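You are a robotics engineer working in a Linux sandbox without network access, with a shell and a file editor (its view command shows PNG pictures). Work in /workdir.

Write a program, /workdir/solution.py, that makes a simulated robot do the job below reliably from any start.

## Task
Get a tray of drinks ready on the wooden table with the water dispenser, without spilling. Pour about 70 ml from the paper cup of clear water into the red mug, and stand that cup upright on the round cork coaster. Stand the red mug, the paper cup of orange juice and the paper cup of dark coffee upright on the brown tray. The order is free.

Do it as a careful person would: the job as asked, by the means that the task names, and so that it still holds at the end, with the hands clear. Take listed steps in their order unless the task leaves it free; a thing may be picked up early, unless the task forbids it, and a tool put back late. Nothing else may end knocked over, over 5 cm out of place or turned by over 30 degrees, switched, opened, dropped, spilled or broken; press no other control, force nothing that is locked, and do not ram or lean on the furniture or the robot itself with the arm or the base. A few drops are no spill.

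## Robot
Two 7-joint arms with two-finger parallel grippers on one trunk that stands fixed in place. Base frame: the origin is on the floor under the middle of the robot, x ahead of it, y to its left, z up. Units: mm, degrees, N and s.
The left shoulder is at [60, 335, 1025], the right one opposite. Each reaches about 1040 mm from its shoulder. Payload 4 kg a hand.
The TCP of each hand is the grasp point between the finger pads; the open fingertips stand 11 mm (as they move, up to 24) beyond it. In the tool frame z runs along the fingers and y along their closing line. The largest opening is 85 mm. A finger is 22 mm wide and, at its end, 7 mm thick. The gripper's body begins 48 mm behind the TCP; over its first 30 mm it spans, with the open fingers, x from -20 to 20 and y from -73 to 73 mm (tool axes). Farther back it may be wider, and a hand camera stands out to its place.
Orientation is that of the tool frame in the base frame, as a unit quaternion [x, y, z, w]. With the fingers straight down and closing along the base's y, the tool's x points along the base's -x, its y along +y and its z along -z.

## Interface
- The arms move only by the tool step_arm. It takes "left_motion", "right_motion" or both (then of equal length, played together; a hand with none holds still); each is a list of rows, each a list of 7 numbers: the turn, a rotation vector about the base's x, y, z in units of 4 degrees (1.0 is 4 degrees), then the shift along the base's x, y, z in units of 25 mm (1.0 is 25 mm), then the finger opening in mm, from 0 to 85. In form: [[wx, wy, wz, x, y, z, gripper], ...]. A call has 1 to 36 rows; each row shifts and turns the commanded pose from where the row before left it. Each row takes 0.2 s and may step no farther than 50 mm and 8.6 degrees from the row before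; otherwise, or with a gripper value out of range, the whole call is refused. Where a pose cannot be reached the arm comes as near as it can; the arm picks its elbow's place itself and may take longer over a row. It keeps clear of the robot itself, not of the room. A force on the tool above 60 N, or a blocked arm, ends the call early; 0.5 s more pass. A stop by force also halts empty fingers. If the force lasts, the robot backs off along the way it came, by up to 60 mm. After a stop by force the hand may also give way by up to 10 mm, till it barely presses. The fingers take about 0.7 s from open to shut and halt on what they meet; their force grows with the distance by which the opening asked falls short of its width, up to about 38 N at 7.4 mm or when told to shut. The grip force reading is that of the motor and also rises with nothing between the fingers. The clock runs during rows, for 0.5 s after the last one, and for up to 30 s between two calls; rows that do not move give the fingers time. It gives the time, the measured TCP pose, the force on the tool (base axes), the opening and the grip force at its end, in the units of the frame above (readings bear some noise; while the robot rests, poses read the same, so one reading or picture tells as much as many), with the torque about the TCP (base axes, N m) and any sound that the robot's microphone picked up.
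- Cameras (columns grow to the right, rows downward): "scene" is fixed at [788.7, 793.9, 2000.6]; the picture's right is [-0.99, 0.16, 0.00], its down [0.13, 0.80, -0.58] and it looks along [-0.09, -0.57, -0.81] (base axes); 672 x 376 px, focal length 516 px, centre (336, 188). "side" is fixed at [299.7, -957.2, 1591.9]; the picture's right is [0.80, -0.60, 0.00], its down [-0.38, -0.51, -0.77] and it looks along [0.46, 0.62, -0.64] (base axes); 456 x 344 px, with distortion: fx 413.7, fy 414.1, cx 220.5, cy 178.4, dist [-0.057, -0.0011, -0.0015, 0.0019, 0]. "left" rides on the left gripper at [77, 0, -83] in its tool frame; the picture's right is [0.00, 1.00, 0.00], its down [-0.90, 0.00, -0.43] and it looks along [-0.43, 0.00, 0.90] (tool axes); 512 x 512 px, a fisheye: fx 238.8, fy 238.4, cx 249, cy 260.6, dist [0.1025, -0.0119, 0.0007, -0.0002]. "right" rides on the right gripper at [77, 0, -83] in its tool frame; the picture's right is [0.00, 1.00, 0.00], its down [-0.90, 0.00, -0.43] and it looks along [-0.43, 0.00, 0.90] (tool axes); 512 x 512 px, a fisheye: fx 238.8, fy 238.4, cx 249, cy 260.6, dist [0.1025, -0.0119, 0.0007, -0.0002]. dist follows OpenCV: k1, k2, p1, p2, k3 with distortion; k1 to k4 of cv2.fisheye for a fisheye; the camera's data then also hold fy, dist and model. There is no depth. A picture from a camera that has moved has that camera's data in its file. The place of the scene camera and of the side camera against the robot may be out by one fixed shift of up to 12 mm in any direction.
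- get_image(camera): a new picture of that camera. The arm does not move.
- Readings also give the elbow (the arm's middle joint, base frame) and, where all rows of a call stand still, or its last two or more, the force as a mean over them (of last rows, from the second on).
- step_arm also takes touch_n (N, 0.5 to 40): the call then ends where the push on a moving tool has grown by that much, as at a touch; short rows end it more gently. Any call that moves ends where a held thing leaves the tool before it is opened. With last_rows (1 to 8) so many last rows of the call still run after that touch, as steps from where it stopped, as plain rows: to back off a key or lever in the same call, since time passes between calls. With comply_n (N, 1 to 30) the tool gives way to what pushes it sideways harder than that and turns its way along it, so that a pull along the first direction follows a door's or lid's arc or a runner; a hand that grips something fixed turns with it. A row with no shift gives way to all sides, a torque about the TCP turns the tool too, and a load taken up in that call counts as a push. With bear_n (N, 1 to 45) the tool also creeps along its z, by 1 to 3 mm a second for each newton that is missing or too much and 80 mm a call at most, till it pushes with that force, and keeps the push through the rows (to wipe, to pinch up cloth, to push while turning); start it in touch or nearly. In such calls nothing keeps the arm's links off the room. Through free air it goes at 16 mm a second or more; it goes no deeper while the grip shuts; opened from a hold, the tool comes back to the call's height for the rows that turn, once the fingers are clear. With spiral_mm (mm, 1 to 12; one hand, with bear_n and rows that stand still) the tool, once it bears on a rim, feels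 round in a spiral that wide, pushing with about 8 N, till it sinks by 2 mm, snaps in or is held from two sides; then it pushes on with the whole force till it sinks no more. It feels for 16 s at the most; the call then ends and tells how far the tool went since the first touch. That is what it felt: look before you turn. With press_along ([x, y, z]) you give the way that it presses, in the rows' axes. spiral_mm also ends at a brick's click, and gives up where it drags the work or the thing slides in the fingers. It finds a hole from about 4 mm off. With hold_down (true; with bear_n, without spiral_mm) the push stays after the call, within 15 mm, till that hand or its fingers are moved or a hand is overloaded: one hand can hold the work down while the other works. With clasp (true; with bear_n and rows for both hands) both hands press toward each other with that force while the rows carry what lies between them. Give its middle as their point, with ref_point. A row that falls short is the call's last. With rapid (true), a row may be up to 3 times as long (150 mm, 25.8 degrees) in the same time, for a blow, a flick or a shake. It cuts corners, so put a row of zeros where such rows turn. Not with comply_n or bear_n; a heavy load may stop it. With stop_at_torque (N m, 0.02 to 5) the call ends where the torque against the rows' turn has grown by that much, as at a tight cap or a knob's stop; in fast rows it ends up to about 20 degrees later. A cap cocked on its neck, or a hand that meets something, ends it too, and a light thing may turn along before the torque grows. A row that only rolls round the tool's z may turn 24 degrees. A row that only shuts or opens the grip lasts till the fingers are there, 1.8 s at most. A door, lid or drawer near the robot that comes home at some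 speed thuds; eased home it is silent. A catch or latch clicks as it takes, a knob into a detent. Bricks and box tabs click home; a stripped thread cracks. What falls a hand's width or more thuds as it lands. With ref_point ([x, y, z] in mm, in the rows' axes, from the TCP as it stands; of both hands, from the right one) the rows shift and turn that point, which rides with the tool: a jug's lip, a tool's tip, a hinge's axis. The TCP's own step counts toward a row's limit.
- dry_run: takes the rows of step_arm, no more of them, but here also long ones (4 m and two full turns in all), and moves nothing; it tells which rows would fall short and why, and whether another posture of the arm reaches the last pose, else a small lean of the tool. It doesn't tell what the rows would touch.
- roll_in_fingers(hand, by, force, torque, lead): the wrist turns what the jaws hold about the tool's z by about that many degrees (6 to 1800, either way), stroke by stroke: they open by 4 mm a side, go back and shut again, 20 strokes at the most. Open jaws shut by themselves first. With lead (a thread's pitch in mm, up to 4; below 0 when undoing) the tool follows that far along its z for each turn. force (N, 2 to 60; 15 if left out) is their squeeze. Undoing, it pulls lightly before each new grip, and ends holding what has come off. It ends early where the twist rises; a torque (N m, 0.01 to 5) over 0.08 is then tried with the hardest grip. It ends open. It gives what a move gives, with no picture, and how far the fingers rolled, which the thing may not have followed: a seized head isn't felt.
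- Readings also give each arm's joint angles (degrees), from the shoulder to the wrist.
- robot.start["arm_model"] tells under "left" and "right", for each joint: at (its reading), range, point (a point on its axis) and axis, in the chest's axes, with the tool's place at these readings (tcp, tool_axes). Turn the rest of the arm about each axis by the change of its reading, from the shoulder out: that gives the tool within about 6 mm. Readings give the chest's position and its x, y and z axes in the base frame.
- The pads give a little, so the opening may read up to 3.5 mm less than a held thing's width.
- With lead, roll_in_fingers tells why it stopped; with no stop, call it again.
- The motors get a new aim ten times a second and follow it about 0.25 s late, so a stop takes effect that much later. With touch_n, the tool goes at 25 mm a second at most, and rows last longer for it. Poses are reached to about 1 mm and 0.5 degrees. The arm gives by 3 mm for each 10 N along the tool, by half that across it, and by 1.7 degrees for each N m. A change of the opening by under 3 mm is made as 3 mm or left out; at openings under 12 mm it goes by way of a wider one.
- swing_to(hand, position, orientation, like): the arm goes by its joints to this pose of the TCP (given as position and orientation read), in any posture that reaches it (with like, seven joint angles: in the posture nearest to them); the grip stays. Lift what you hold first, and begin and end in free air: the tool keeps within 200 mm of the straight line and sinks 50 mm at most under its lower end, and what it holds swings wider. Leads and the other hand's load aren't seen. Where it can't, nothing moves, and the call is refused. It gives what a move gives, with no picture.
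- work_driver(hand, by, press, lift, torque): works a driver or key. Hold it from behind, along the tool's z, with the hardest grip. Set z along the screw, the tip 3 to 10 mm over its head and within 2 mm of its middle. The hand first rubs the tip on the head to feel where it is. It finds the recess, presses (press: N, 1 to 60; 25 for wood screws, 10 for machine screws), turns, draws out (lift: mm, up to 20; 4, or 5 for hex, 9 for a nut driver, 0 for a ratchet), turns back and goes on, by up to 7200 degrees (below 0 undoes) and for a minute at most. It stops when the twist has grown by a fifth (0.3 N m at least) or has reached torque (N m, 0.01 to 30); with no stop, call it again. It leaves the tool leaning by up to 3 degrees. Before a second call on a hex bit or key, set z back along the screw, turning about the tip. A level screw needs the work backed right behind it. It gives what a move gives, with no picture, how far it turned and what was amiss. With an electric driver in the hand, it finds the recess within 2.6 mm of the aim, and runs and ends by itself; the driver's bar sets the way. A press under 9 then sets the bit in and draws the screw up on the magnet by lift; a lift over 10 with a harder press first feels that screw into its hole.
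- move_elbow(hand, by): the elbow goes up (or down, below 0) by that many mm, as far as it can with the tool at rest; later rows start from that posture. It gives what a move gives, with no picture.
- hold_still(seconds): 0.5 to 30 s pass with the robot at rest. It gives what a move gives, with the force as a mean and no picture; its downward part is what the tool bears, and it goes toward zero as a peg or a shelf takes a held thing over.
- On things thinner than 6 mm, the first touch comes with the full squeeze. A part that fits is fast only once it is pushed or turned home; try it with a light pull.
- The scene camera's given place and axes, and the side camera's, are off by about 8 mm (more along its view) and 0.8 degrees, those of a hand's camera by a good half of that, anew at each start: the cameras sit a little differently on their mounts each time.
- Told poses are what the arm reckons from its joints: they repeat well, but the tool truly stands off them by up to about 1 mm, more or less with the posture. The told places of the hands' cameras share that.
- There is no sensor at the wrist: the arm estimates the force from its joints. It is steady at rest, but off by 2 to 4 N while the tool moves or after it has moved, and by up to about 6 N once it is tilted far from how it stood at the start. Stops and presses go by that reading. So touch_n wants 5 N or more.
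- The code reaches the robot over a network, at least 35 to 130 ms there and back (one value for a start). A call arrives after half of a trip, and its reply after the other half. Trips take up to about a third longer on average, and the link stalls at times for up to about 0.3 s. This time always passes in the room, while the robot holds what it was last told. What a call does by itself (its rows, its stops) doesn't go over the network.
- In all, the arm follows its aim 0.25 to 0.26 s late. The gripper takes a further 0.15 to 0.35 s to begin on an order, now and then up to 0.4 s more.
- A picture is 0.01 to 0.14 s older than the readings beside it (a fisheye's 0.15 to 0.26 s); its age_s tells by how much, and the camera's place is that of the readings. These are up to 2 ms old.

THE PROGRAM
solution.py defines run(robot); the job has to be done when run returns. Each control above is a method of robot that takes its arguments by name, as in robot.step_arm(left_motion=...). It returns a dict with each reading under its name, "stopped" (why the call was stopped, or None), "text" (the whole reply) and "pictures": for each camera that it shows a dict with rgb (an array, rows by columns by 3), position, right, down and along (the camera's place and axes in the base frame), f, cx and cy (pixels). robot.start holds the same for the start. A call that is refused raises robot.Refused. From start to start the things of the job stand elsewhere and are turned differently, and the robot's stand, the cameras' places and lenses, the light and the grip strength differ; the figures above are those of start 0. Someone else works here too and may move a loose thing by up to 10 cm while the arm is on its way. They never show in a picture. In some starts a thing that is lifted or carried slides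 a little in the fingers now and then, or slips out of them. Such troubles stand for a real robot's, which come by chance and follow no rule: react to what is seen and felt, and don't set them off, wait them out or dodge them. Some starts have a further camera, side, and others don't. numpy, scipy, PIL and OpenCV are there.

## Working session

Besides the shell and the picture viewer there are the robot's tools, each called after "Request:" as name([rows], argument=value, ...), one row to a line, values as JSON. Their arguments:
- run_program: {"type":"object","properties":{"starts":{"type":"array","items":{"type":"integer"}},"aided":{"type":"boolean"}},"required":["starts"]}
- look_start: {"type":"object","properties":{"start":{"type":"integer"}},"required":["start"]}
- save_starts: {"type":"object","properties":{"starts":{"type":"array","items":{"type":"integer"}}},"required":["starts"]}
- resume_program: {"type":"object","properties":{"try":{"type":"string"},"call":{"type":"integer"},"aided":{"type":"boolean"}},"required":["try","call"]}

Start 0 reads:
t: 0.0
left_position: [434.8, 148.7, 1097.2]
left_orientation: [0.001, 1.0, 0.0, 0.0]
left_wrist_force: [0.0, 0.0, 0.0]
left_moment: [0.0, 0.0, 0.0]
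left_finger_gap: 85.2
left_gripper_force: 0.2
left_joint angles: [-0.9, 17.9, -37.5, 79.6, 10.8, 86.2, 144.0]
left_elbow: [184.9, 338.9, 1426.1]
right_position: [418.6, -190.4, 1122.5]
right_orientation: [0.0, 1.0, 0.0, 0.0]
right_wrist_force: [0.0, 0.0, 0.0]
right_moment: [0.0, 0.0, 0.0]
right_finger_gap: 85.2
right_gripper_force: 0.0
right_joint angles: [-18.7, 16.1, -54.2, 80.4, 13.0, 90.0, 145.6]
right_elbow: [162.9, -373.1, 1431.0]
chest position: [0.2, -0.0, 1024.7]
chest axes: [[1.0, 0.0, 0.0], [0.0, 1.0, 0.0], [0.0, 0.0, 1.0]]
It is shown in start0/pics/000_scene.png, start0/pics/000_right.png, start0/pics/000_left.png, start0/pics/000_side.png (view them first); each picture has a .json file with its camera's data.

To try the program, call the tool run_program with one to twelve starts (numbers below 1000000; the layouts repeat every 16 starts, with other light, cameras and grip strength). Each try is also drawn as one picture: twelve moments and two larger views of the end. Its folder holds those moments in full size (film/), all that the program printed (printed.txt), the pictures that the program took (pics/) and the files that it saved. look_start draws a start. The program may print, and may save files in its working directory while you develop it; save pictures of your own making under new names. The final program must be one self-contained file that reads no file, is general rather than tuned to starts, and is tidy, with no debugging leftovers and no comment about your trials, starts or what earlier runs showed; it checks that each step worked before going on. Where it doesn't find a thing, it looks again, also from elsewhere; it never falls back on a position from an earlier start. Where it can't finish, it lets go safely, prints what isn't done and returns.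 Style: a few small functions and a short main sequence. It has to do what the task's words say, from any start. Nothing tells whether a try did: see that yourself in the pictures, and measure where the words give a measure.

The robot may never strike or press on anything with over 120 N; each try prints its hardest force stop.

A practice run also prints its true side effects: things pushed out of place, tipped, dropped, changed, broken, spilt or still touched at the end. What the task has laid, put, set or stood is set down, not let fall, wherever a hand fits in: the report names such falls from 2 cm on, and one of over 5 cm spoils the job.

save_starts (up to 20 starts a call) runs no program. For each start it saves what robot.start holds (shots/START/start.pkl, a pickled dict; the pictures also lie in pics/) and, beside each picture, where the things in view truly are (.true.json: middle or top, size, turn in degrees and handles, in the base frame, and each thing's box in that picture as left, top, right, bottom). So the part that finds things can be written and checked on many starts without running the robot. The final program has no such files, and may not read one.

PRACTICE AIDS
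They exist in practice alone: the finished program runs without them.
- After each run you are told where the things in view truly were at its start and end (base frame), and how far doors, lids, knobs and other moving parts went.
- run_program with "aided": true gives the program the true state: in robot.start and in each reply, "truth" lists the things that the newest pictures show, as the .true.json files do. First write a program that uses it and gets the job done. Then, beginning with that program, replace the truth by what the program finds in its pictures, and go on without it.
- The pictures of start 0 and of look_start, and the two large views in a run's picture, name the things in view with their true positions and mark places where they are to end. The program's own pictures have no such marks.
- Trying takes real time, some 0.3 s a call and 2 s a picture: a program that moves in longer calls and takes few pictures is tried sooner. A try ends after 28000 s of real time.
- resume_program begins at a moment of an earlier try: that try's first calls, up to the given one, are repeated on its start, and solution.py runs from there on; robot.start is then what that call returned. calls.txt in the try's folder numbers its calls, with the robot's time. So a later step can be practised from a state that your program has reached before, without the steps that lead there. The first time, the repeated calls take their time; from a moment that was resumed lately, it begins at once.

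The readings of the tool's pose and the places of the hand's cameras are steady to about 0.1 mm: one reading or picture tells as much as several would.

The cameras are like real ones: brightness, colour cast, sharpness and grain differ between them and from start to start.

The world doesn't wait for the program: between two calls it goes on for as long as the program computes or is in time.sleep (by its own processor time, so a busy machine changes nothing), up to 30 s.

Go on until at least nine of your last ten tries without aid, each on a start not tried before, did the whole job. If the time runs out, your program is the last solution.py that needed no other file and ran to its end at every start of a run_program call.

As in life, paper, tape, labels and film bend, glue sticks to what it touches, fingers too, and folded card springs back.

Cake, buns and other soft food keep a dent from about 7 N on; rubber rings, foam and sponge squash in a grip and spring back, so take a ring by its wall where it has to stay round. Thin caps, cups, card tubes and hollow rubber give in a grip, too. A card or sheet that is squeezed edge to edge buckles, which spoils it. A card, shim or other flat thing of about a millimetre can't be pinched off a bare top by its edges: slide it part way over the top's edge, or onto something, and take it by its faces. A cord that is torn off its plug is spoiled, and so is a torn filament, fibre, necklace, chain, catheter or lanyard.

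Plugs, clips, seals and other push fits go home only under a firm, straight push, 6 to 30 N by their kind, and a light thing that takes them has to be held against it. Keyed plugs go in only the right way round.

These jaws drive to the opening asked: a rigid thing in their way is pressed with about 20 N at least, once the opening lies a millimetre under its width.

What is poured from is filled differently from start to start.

```bash
cd /workdir; ls -laR . | head -50; cat start0/pics/*.json; nproc; free -g; python3 -c "import cv2, scipy, numpy; print(cv2.__version__, scipy.__version__, numpy.__version__)"; pip list 2>/dev/null
```

```text
.:
total 16
drwxr-xr-x  4 agent agent 4096 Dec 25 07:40 .
drwxr-xr-x 22 root  root  4096 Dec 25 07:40 ..
drwxr-xr-x  2 agent agent 4096 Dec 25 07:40 pics
drwxr-xr-x  3 agent agent 4096 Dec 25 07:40 start0

./pics:
total 8
drwxr-xr-x 2 agent agent 4096 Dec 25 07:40 .
drwxr-xr-x 4 agent agent 4096 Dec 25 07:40 ..

./start0:
total 12
drwxr-xr-x 3 agent agent 4096 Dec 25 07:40 .
drwxr-xr-x 4 agent agent 4096 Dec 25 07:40 ..
drwxr-xr-x 2 agent agent 4096 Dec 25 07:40 pics

./start0/pics:
total 1184
drwxr-xr-x 2 agent agent   4096 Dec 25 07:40 .
drwxr-xr-x 3 agent agent   4096 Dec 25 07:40 ..
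-rw-r--r-- 1 agent agent    269 Jan  1  1970 000_left.json
-rw-r--r-- 1 agent agent 333738 Jan  1  1970 000_left.png
-rw-r--r-- 1 agent agent    270 Jan  1  1970 000_right.json
-rw-r--r-- 1 agent agent 301850 Jan  1  1970 000_right.png
-rw-r--r-- 1 agent agent    195 Jan  1  1970 000_scene.json
-rw-r--r-- 1 agent agent 345980 Jan  1  1970 000_scene.png
-rw-r--r-- 1 agent agent    274 Jan  1  1970 000_side.json
-rw-r--r-- 1 agent agent 200024 Jan  1  1970 000_side.png
{"position": [359.4, 148.5, 1181.0], "right": [0.0011, 1.0, 0.0008], "down": [0.9031, -0.0013, 0.4295], "along": [0.4295, 0.0003, -0.9031], "f": 238.8, "cx": 249.0, "cy": 260.6, "fy": 238.4, "dist": [0.1025, -0.0119, 0.0007, -0.0002], "model": "fisheye", "age_s": 0.24}{"position": [342.4, -189.4, 1205.8], "right": [0.0008, 1.0, 0.0015], "down": [0.9026, -0.0014, 0.4304], "along": [0.4304, 0.001, -0.9026], "f": 238.8, "cx": 249.0, "cy": 260.6, "fy": 238.4, "dist": [0.1025, -0.0119, 0.0007, -0.0002], "model": "fisheye", "age_s": 0.168}{"position": [788.7, 793.9, 2000.6], "right": [-0.9866, 0.163, 0.0], "down": [0.1326, 0.8024, -0.5819], "along": [-0.0948, -0.5741, -0.8133], "f": 516.5, "cx": 336.0, "cy": 188.0, "age_s": 0.065}{"position": [299.7, -957.2, 1591.9], "right": [0.799, -0.6014, 0.0], "down": [-0.3826, -0.5082, -0.7716], "along": [0.464, 0.6165, -0.6361], "f": 413.7, "cx": 220.5, "cy": 178.4, "fy": 414.1, "dist": [-0.057, -0.0011, -0.0015, 0.0019, 0], "model": "radial", "age_s": 0.083}2
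               total        used        free      shared  buff/cache   available
Mem:               3           0           3           0           0           3
Swap:              0           0           0
4.12.0 1.16.1 2.3.5
```

View /workdir/start0/pics/000_scene.png

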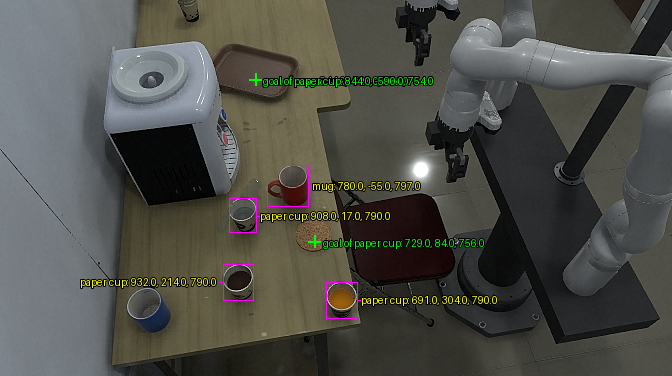

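View /workdir/start0/pics/000_right.png

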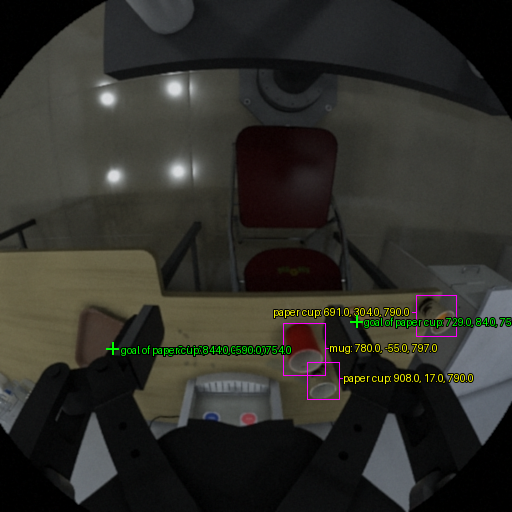

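View /workdir/start0/pics/000_left.png

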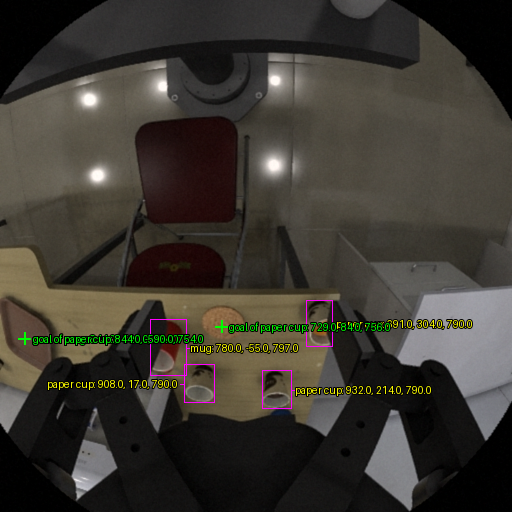

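View /workdir/start0/pics/000_side.png

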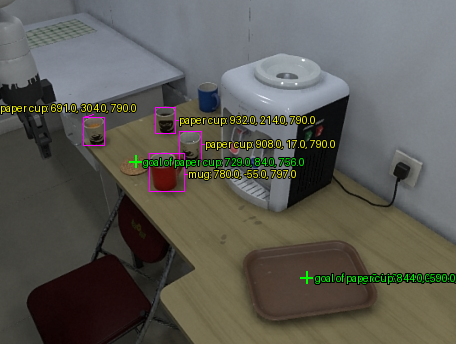

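Request:
save_starts(starts=[0,1,2,3,4,5,6,7,8,9,10,11,12,13,14,15])

```text
shots/0: start.pkl, pics/000_scene.true.json, pics/000_right.true.json, pics/000_left.true.json, pics/000_side.true.json
shots/1: start.pkl, pics/000_scene.true.json, pics/000_right.true.json, pics/000_left.true.json, pics/000_side.true.json
shots/2: start.pkl, pics/000_scene.true.json, pics/000_right.true.json, pics/000_left.true.json, pics/000_side.true.json
shots/3: start.pkl, pics/000_scene.true.json, pics/000_right.true.json, pics/000_left.true.json, pics/000_side.true.json
shots/4: start.pkl, pics/000_scene.true.json, pics/000_right.true.json, pics/000_left.true.json, pics/000_side.true.json
shots/5: start.pkl, pics/000_scene.true.json, pics/000_right.true.json, pics/000_left.true.json, pics/000_side.true.json
shots/6: start.pkl, pics/000_scene.true.json, pics/000_right.true.json, pics/000_left.true.json, pics/000_side.true.json
shots/7: start.pkl, pics/000_scene.true.json, pics/000_right.true.json, pics/000_left.true.json, pics/000_side.true.json
shots/8: start.pkl, pics/000_scene.true.json, pics/000_right.true.json, pics/000_left.true.json, pics/000_side.true.json
shots/9: start.pkl, pics/000_scene.true.json, pics/000_right.true.json, pics/000_left.true.json, pics/000_side.true.json
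shots/10: start.pkl, pics/000_scene.true.json, pics/000_right.true.json, pics/000_left.true.json, pics/000_side.true.json
shots/11: start.pkl, pics/000_scene.true.json, pics/000_right.true.json, pics/000_left.true.json, pics/000_side.true.json
shots/12: start.pkl, pics/000_scene.true.json, pics/000_right.true.json, pics/000_left.true.json, pics/000_side.true.json
shots/13: start.pkl, pics/000_scene.true.json, pics/000_right.true.json, pics/000_left.true.json, pics/000_side.true.json
shots/14: start.pkl, pics/000_scene.true.json, pics/000_right.true.json, pics/000_left.true.json, pics/000_side.true.json
shots/15: start.pkl, pics/000_scene.true.json, pics/000_right.true.json, pics/000_left.true.json, pics/000_side.true.json
```

```bash
cd /workdir; ls shots/0 shots/0/pics; for c in scene side left right; do cat shots/0/pics/000_$c.true.json; echo; done; python3 -c "
import pickle
d=pickle.load(open('shots/0/start.pkl','rb'))
for k,v in d.items():
    if k=='pictures':
        for c,p in v.items(): print(c,{a:(b if a!='rgb' else b.shape) for a,b in p.items()})
    else: print(k,v)
"
```

```text
shots/0:
pics
start.pkl

shots/0/pics:
000_left.json
000_left.png
000_left.true.json
000_right.json
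000_right.png
000_right.true.json
000_scene.json
000_scene.png
000_scene.true.json
000_side.json
000_side.png
000_side.true.json
{"time_s": 0.0, "things": [{"name": "paper cup", "centre": [908.0, 17.0, 790.0], "size": [70.0, 70.0, 80.0], "yaw": -60.0, "tilt": 0, "foot_top_z": [750.0, 830.0], "box": [229, 198, 256, 232]}, {"name": "mug", "centre": [780.0, -55.0, 797.0], "size": [116.0, 78.0, 95.0], "yaw": 4.0, "tilt": 0, "foot_top_z": [750.0, 845.0], "handles": [[833.0, -51.0, 805.0]], "box": [267, 165, 308, 206]}, {"name": "coaster", "top": [729.0, 84.0, 756.0], "size": [80.0, 80.0], "yaw": -154.0}, {"name": "tray", "top": [844.0, -590.0, 754.0], "size": [240.0, 150.0], "yaw": -29.0}, {"name": "paper cup", "centre": [691.0, 304.0, 790.0], "size": [70.0, 70.0, 80.0], "yaw": -19.0, "tilt": 0, "foot_top_z": [750.0, 830.0], "box": [326, 282, 357, 318]}, {"name": "paper cup", "centre": [932.0, 214.0, 790.0], "size": [70.0, 70.0, 80.0], "yaw": 147.0, "tilt": 0, "foot_top_z": [750.0, 830.0], "box": [223, 264, 253, 300]}]}
{"time_s": 0.0, "things": [{"name": "paper cup", "centre": [908.0, 17.0, 790.0], "size": [70.0, 70.0, 80.0], "yaw": -60.0, "tilt": 0, "foot_top_z": [750.0, 830.0], "box": [179, 131, 201, 161]}, {"name": "mug", "centre": [780.0, -55.0, 797.0], "size": [116.0, 78.0, 95.0], "yaw": 4.0, "tilt": 0, "foot_top_z": [750.0, 845.0], "handles": [[833.0, -51.0, 805.0]], "box": [149, 153, 184, 191]}, {"name": "coaster", "top": [729.0, 84.0, 756.0], "size": [80.0, 80.0], "yaw": -154.0}, {"name": "tray", "top": [844.0, -590.0, 754.0], "size": [240.0, 150.0], "yaw": -29.0}, {"name": "paper cup", "centre": [691.0, 304.0, 790.0], "size": [70.0, 70.0, 80.0], "yaw": -19.0, "tilt": 0, "foot_top_z": [750.0, 830.0], "box": [83, 117, 104, 145]}, {"name": "paper cup", "centre": [932.0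, 214.0, 790.0], "size": [70.0, 70.0, 80.0], "yaw": 147.0, "tilt": 0, "foot_top_z": [750.0, 830.0], "box": [155, 107, 175, 133]}]}
{"time_s": 0.0, "things": [{"name": "paper cup", "centre": [908.0, 17.0, 790.0], "size": [70.0, 70.0, 80.0], "yaw": -60.0, "tilt": 0, "foot_top_z": [750.0, 830.0], "box": [184, 364, 214, 402]}, {"name": "mug", "centre": [780.0, -55.0, 797.0], "size": [116.0, 78.0, 95.0], "yaw": 4.0, "tilt": 0, "foot_top_z": [750.0, 845.0], "handles": [[833.0, -51.0, 805.0]], "box": [150, 319, 186, 375]}, {"name": "coaster", "top": [729.0, 84.0, 756.0], "size": [80.0, 80.0], "yaw": -154.0}, {"name": "tray", "top": [844.0, -590.0, 754.0], "size": [240.0, 150.0], "yaw": -29.0}, {"name": "paper cup", "centre": [691.0, 304.0, 790.0], "size": [70.0, 70.0, 80.0], "yaw": -19.0, "tilt": 0, "foot_top_z": [750.0, 830.0], "box": [306, 300, 332, 346]}, {"name": "paper cup", "centre": [932.0, 214.0, 790.0], "size": [70.0, 70.0, 80.0], "yaw": 147.0, "tilt": 0, "foot_top_z": [750.0, 830.0], "box": [262, 370, 291, 408]}]}
{"time_s": 0.0, "things": [{"name": "paper cup", "centre": [908.0, 17.0, 790.0], "size": [70.0, 70.0, 80.0], "yaw": -60.0, "tilt": 0, "foot_top_z": [750.0, 830.0], "box": [307, 362, 339, 399]}, {"name": "mug", "centre": [780.0, -55.0, 797.0], "size": [116.0, 78.0, 95.0], "yaw": 4.0, "tilt": 0, "foot_top_z": [750.0, 845.0], "handles": [[833.0, -51.0, 805.0]], "box": [283, 323, 325, 375]}, {"name": "coaster", "top": [729.0, 84.0, 756.0], "size": [80.0, 80.0], "yaw": -154.0}, {"name": "tray", "top": [844.0, -590.0, 754.0], "size": [240.0, 150.0], "yaw": -29.0}, {"name": "paper cup", "centre": [691.0, 304.0, 790.0], "size": [70.0, 70.0, 80.0], "yaw": -19.0, "tilt": 0, "foot_top_z": [750.0, 830.0], "box": [416, 295, 456, 336]}, {"name": "paper cup", "centre": [932.0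, 214.0, 790.0], "size": [70.0, 70.0, 80.0], "yaw": 147.0, "tilt": 0, "foot_top_z": [750.0, 830.0]}]}
stopped None
text t: 0.0
left_position: [434.8, 148.7, 1097.2]
left_orientation: [0.001, 1.0, 0.0, 0.0]
left_wrist_force: [0.0, 0.0, 0.0]
left_moment: [0.0, 0.0, 0.0]
left_finger_gap: 85.2
left_gripper_force: 0.2
left_joint angles: [-0.9, 17.9, -37.5, 79.6, 10.8, 86.2, 144.0]
left_elbow: [184.9, 338.9, 1426.1]
right_position: [418.6, -190.4, 1122.5]
right_orientation: [0.0, 1.0, 0.0, 0.0]
right_wrist_force: [0.0, 0.0, 0.0]
right_moment: [0.0, 0.0, 0.0]
right_finger_gap: 85.2
right_gripper_force: 0.0
right_joint angles: [-18.7, 16.1, -54.2, 80.4, 13.0, 90.0, 145.6]
right_elbow: [162.9, -373.1, 1431.0]
chest position: [0.2, -0.0, 1024.7]
chest axes: [[1.0, 0.0, 0.0], [0.0, 1.0, 0.0], [0.0, 0.0, 1.0]]
t 0.0
left_position [434.8, 148.7, 1097.2]
left_orientation [0.001, 1.0, 0.0, 0.0]
left_wrist_force [0.0, 0.0, 0.0]
left_moment [0.0, 0.0, 0.0]
left_finger_gap 85.2
left_gripper_force 0.2
left_joint angles [-0.9, 17.9, -37.5, 79.6, 10.8, 86.2, 144.0]
left_elbow [184.9, 338.9, 1426.1]
right_position [418.6, -190.4, 1122.5]
right_orientation [0.0, 1.0, 0.0, 0.0]
right_wrist_force [0.0, 0.0, 0.0]
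right_moment [0.0, 0.0, 0.0]
right_finger_gap 85.2
right_gripper_force 0.0
right_joint angles [-18.7, 16.1, -54.2, 80.4, 13.0, 90.0, 145.6]
right_elbow [162.9, -373.1, 1431.0]
chest position [0.2, -0.0, 1024.7]
chest axes [[1.0, 0.0, 0.0], [0.0, 1.0, 0.0], [0.0, 0.0, 1.0]]
scene {'position': array([ 788.7,  793.9, 2000.6]), 'right': array([-0.9866,  0.163 ,  0.    ]), 'down': array([ 0.1326,  0.8024, -0.5819]), 'along': array([-0.0948, -0.5741, -0.8133]), 'f': 516.5, 'cx': 336.0, 'cy': 188.0, 'age_s': 0.065, 'rgb': (376, 672, 3)}
right {'position': array([ 342.4, -189.4, 1205.8]), 'right': array([8.0e-04, 1.0e+00, 1.5e-03]), 'down': array([ 0.9026, -0.0014,  0.4304]), 'along': array([ 0.4304,  0.001 , -0.9026]), 'f': 238.8, 'cx': 249.0, 'cy': 260.6, 'fy': 238.4, 'dist': array([ 0.1025, -0.0119,  0.0007, -0.0002]), 'model': 'fisheye', 'age_s': 0.168, 'rgb': (512, 512, 3)}
left {'position': array([ 359.4,  148.5, 1181. ]), 'right': array([1.1e-03, 1.0e+00, 8.0e-04]), 'down': array([ 0.9031, -0.0013,  0.4295]), 'along': array([ 4.295e-01,  3.000e-04, -9.031e-01]), 'f': 238.8, 'cx': 249.0, 'cy': 260.6, 'fy': 238.4, 'dist': array([ 0.1025, -0.0119,  0.0007, -0.0002]), 'model': 'fisheye', 'age_s': 0.24, 'rgb': (512, 512, 3)}
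side {'position': array([ 299.7, -957.2, 1591.9]), 'right': array([ 0.799 , -0.6014,  0.    ]), 'down': array([-0.3826, -0.5082, -0.7716]), 'along': array([ 0.464 ,  0.6165, -0.6361]), 'f': 413.7, 'cx': 220.5, 'cy': 178.4, 'fy': 414.1, 'dist': array([-0.057 , -0.0011, -0.0015,  0.0019,  0.    ]), 'model': 'radial', 'age_s': 0.083, 'rgb': (344, 456, 3)}
arm_model {'left': {'at': [-0.86, 17.87, -37.53, 79.57, 10.77, 86.19, 144.01], 'range': [[-175.0, 175.0], [-126.0, 126.0], [-175.0, 175.0], [2.0, 145.0], [-175.0, 175.0], [-117.0, 117.0], [-175.0, 175.0]], 'point': [[60.0, 330.0, -128.4], [59.9, 335.4, 0.0], [124.4, 342.7, 200.2], [185.3, 338.6, 401.6], [349.8, 211.1, 388.9], [435.2, 148.7, 381.8], [434.9, 148.6, 214.3]], 'axis': [[0.0, 0.0, -1.0], [-0.0149, 0.9999, 0.0], [0.3069, 0.0046, 0.9517], [0.5679, 0.8016, -0.187], [0.8067, -0.5872, -0.067], [0.5885, 0.8085, -0.0005], [-0.0008, -0.0001, -1.0]], 'slides': [False, False, False, False, False, False, False], 'tcp': [434.8, 148.6, 72.3], 'tool_axes': [[-1.0, 0.001, 0.0008], [0.001, 1.0, -0.0001], [-0.0008, -0.0001, -1.0]]}, 'right': {'at': [-18.71, 16.06, -54.2, 80.44, 12.95, 89.96, 145.58], 'range': [[-175.0, 175.0], [-126.0, 126.0], [-175.0, 175.0], [2.0, 145.0], [-175.0, 175.0], [-117.0, 117.0], [-175.0, 175.0]], 'point': [[60.0, -330.0, -128.4], [58.3, -335.1, 0.0], [111.3, -359.8, 202.2], [163.0, -373.3, 405.8], [331.4, -250.5, 407.2], [418.7, -190.5, 407.2], [418.7, -190.3, 239.7]], 'axis': [[0.0, 0.0, 1.0], [0.3208, 0.9471, 0.0], [-0.262, 0.0887, -0.961], [-0.5505, 0.8041, 0.2243], [-0.8252, -0.5649, 0.0001], [-0.5649, 0.8252, 0.0002], [-0.0004, -0.0006, 1.0]], 'slides': [False, False, False, False, False, False, False], 'tcp': [418.8, -190.2, 97.7], 'tool_axes': [[-1.0, 0.0005, -0.0004], [0.0005, 1.0, 0.0006], [0.0004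, 0.0006, -1.0]]}}
```

```bash
cd /workdir; mkdir -p dev; python3 -c "
import cv2,numpy as np
for g in range(2):
    ims=[cv2.imread(f'shots/{i}/pics/000_scene.png') for i in range(g*8,g*8+8)]
    ims=[cv2.resize(i,(672,376)) for i in ims]
    for k,i in enumerate(ims): cv2.putText(i,str(g*8+k),(5,25),0,1,(0,255,255),2)
    cv2.imwrite(f'dev/m{g}.png',np.vstack([np.hstack(ims[r*2:r*2+2]) for r in range(4)]))
"
```

```text
(no output)
```

View /workdir/dev/m0.png

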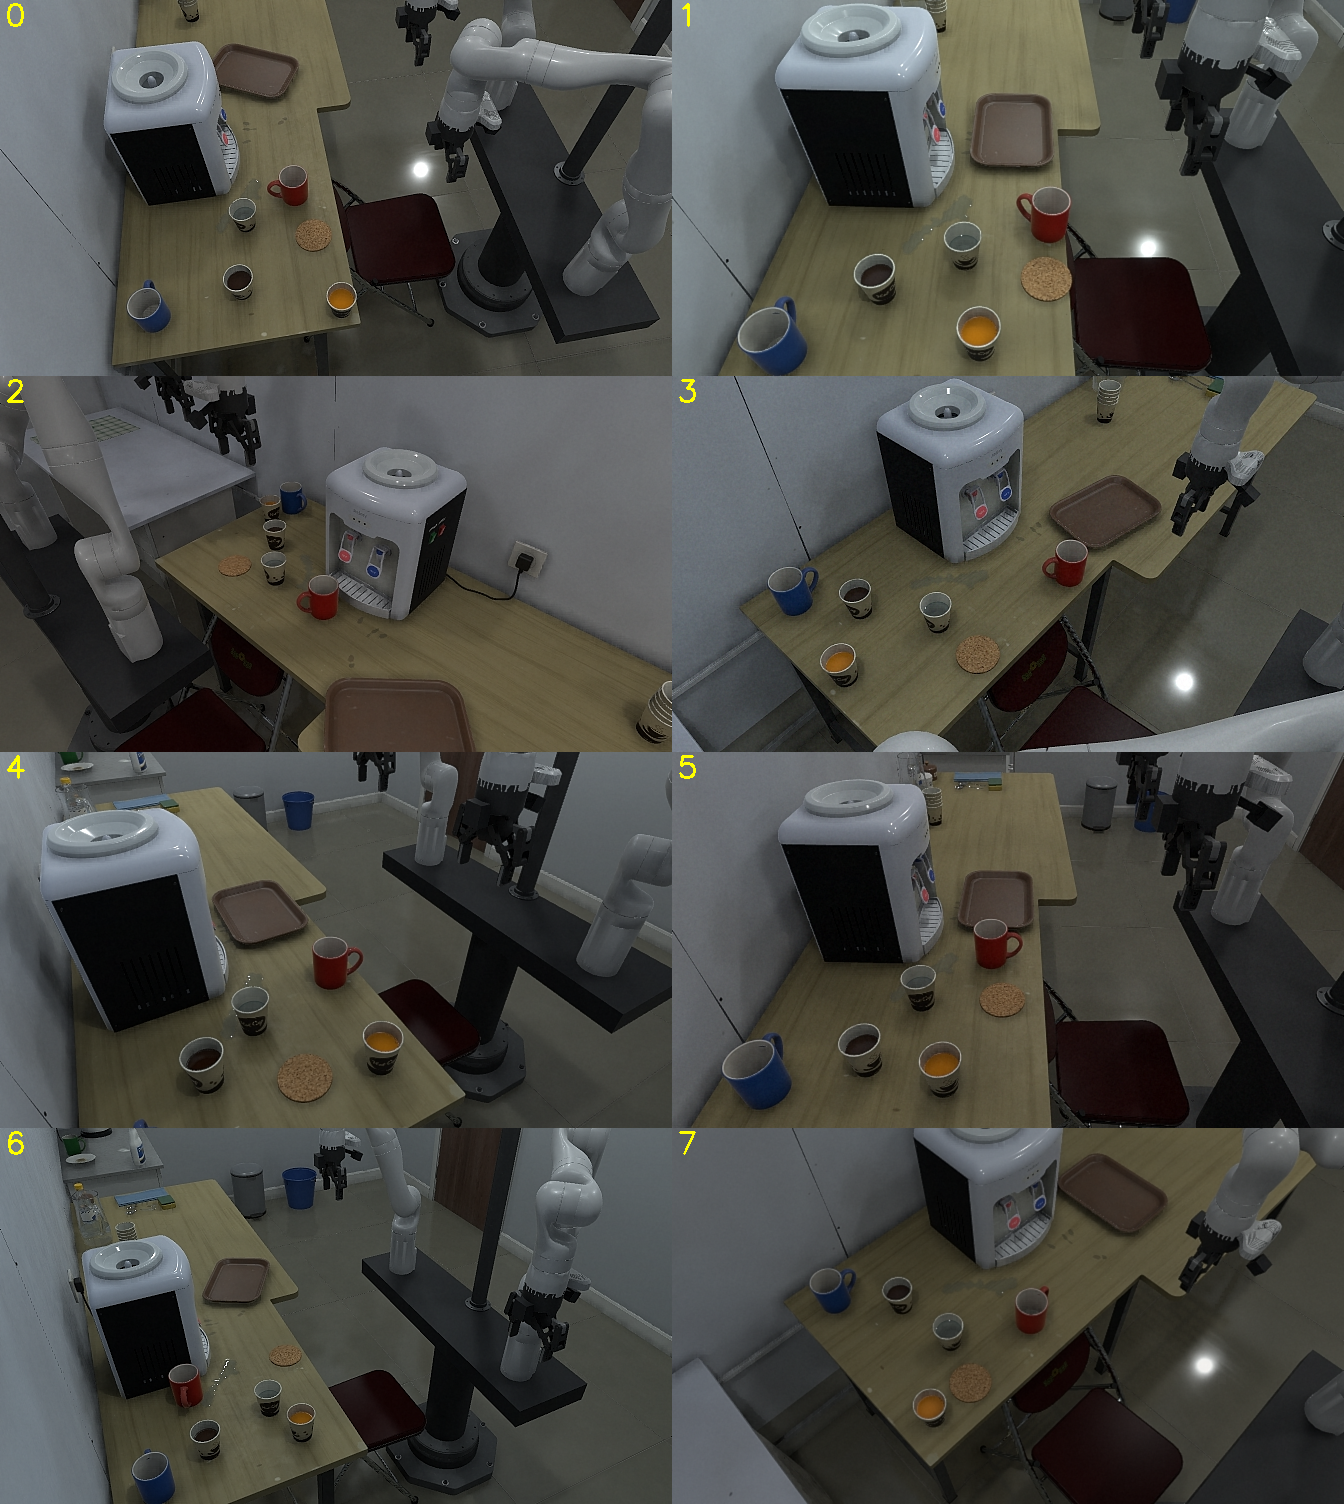

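View /workdir/dev/m1.png

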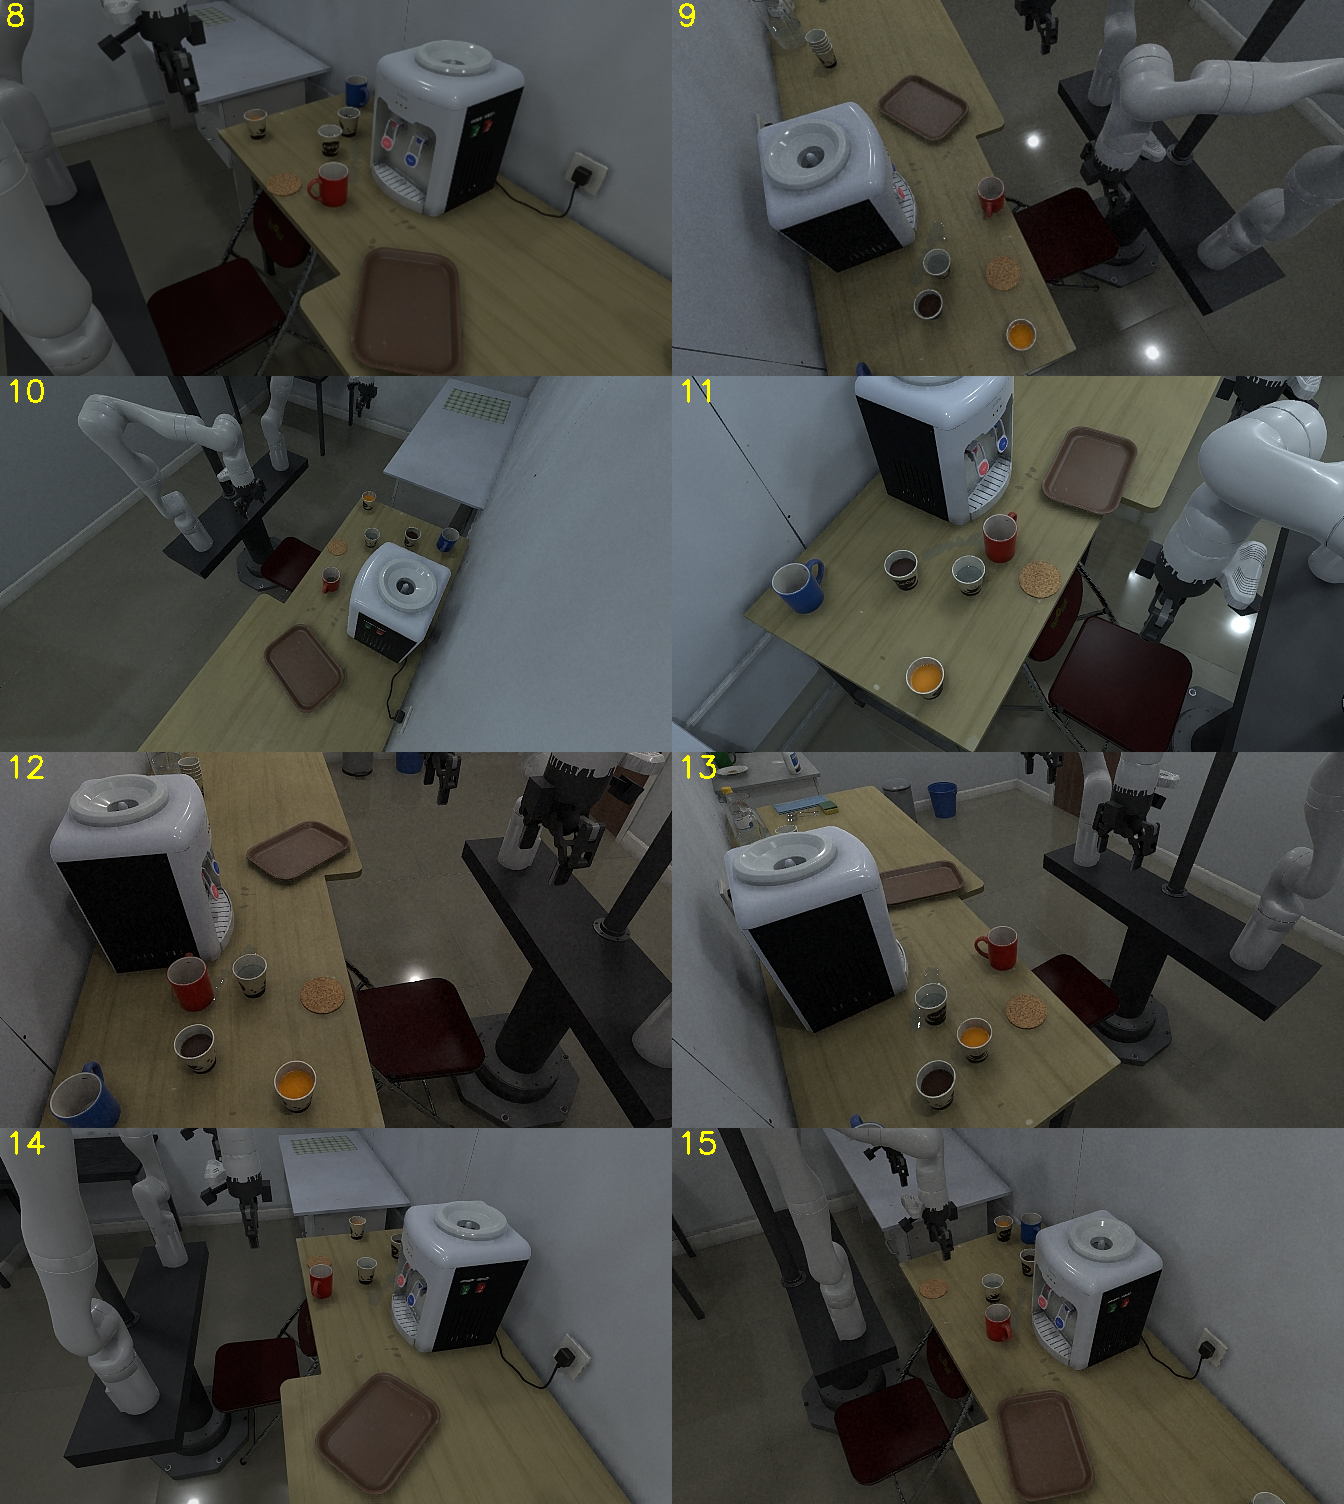

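```bash
cd /workdir; python3 -c "
import json,pickle
for i in range(16):
    d=pickle.load(open(f'shots/{i}/start.pkl','rb'))
    s=d['pictures']['scene']
    print(i,'chest',d['chest position'],'scene',s['position'],s['f'],s['rgb'].shape,s.get('model'),'L',d['left_position'],'R',d['right_position'], 'side' in d['pictures'])
    for t in json.load(open(f'shots/{i}/pics/000_scene.true.json'))['things']:
        print('    ',t['name'],t.get('centre',t.get('top')),t['size'],t['yaw'],t.get('handles',''))
"
```

```text
0 chest [0.2, -0.0, 1024.7] scene [ 788.7  793.9 2000.6] 516.5 (376, 672, 3) None L [434.8, 148.7, 1097.2] R [418.6, -190.4, 1122.5] True
     paper cup [908.0, 17.0, 790.0] [70.0, 70.0, 80.0] -60.0 
     mug [780.0, -55.0, 797.0] [116.0, 78.0, 95.0] 4.0 [[833.0, -51.0, 805.0]]
     coaster [729.0, 84.0, 756.0] [80.0, 80.0] -154.0 
     tray [844.0, -590.0, 754.0] [240.0, 150.0] -29.0 
     paper cup [691.0, 304.0, 790.0] [70.0, 70.0, 80.0] -19.0 
     paper cup [932.0, 214.0, 790.0] [70.0, 70.0, 80.0] 147.0 
1 chest [-0.0, -0.1, 1024.9] scene [ 652.6  622.2 1519.8] 451.3 (376, 672, 3) None L [434.8, 148.6, 1116.3] R [435.4, -148.7, 1112.8] True
     paper cup [757.0, 93.0, 790.0] [70.0, 70.0, 80.0] -167.0 
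     mug [602.0, 2.0, 797.0] [116.0, 78.0, 95.0] -24.0 [[651.0, -21.0, 805.0]]
     coaster [594.0, 133.0, 756.0] [80.0, 80.0] 7.0 
     tray [670.0, -320.0, 754.0] [240.0, 150.0] -90.0 
     paper cup [713.0, 276.0, 790.0] [70.0, 70.0, 80.0] -5.0 
     paper cup [908.0, 175.0, 790.0] [70.0, 70.0, 80.0] 52.0 
     coaster [594.0, 133.0, 753.0] [100.0, 100.0, 6.0] 7.0 
2 chest [0.1, 0.2, 1024.7] scene [ -143.2 -1128.6  1565.8] 407.9 (376, 672, 3) None L [459.1, -18.9, 1146.3] R [374.8, -393.7, 1165.2] True
     paper cup [443.0, -398.0, 790.0] [70.0, 70.0, 80.0] 45.0 
     mug [430.0, -581.0, 797.0] [116.0, 78.0, 95.0] 156.0 [[381.0, -559.0, 805.0]]
     coaster [402.0, -258.0, 756.0] [80.0, 80.0] 155.0 
     tray [299.0, -930.0, 754.0] [240.0, 150.0] -50.0 
     paper cup [655.0, -144.0, 790.0] [70.0, 70.0, 80.0] 178.0 
     paper cup [559.0, -274.0, 790.0] [70.0, 70.0, 80.0] 119.0 Traceback (most recent call last):
  File "<string>", line 8, in <module>
    print('    ',t['name'],t.get('centre',t.get('top')),t['size'],t['yaw'],t.get('handles',''))
                                                        ~^^^^^^^^
KeyError: 'size'
```

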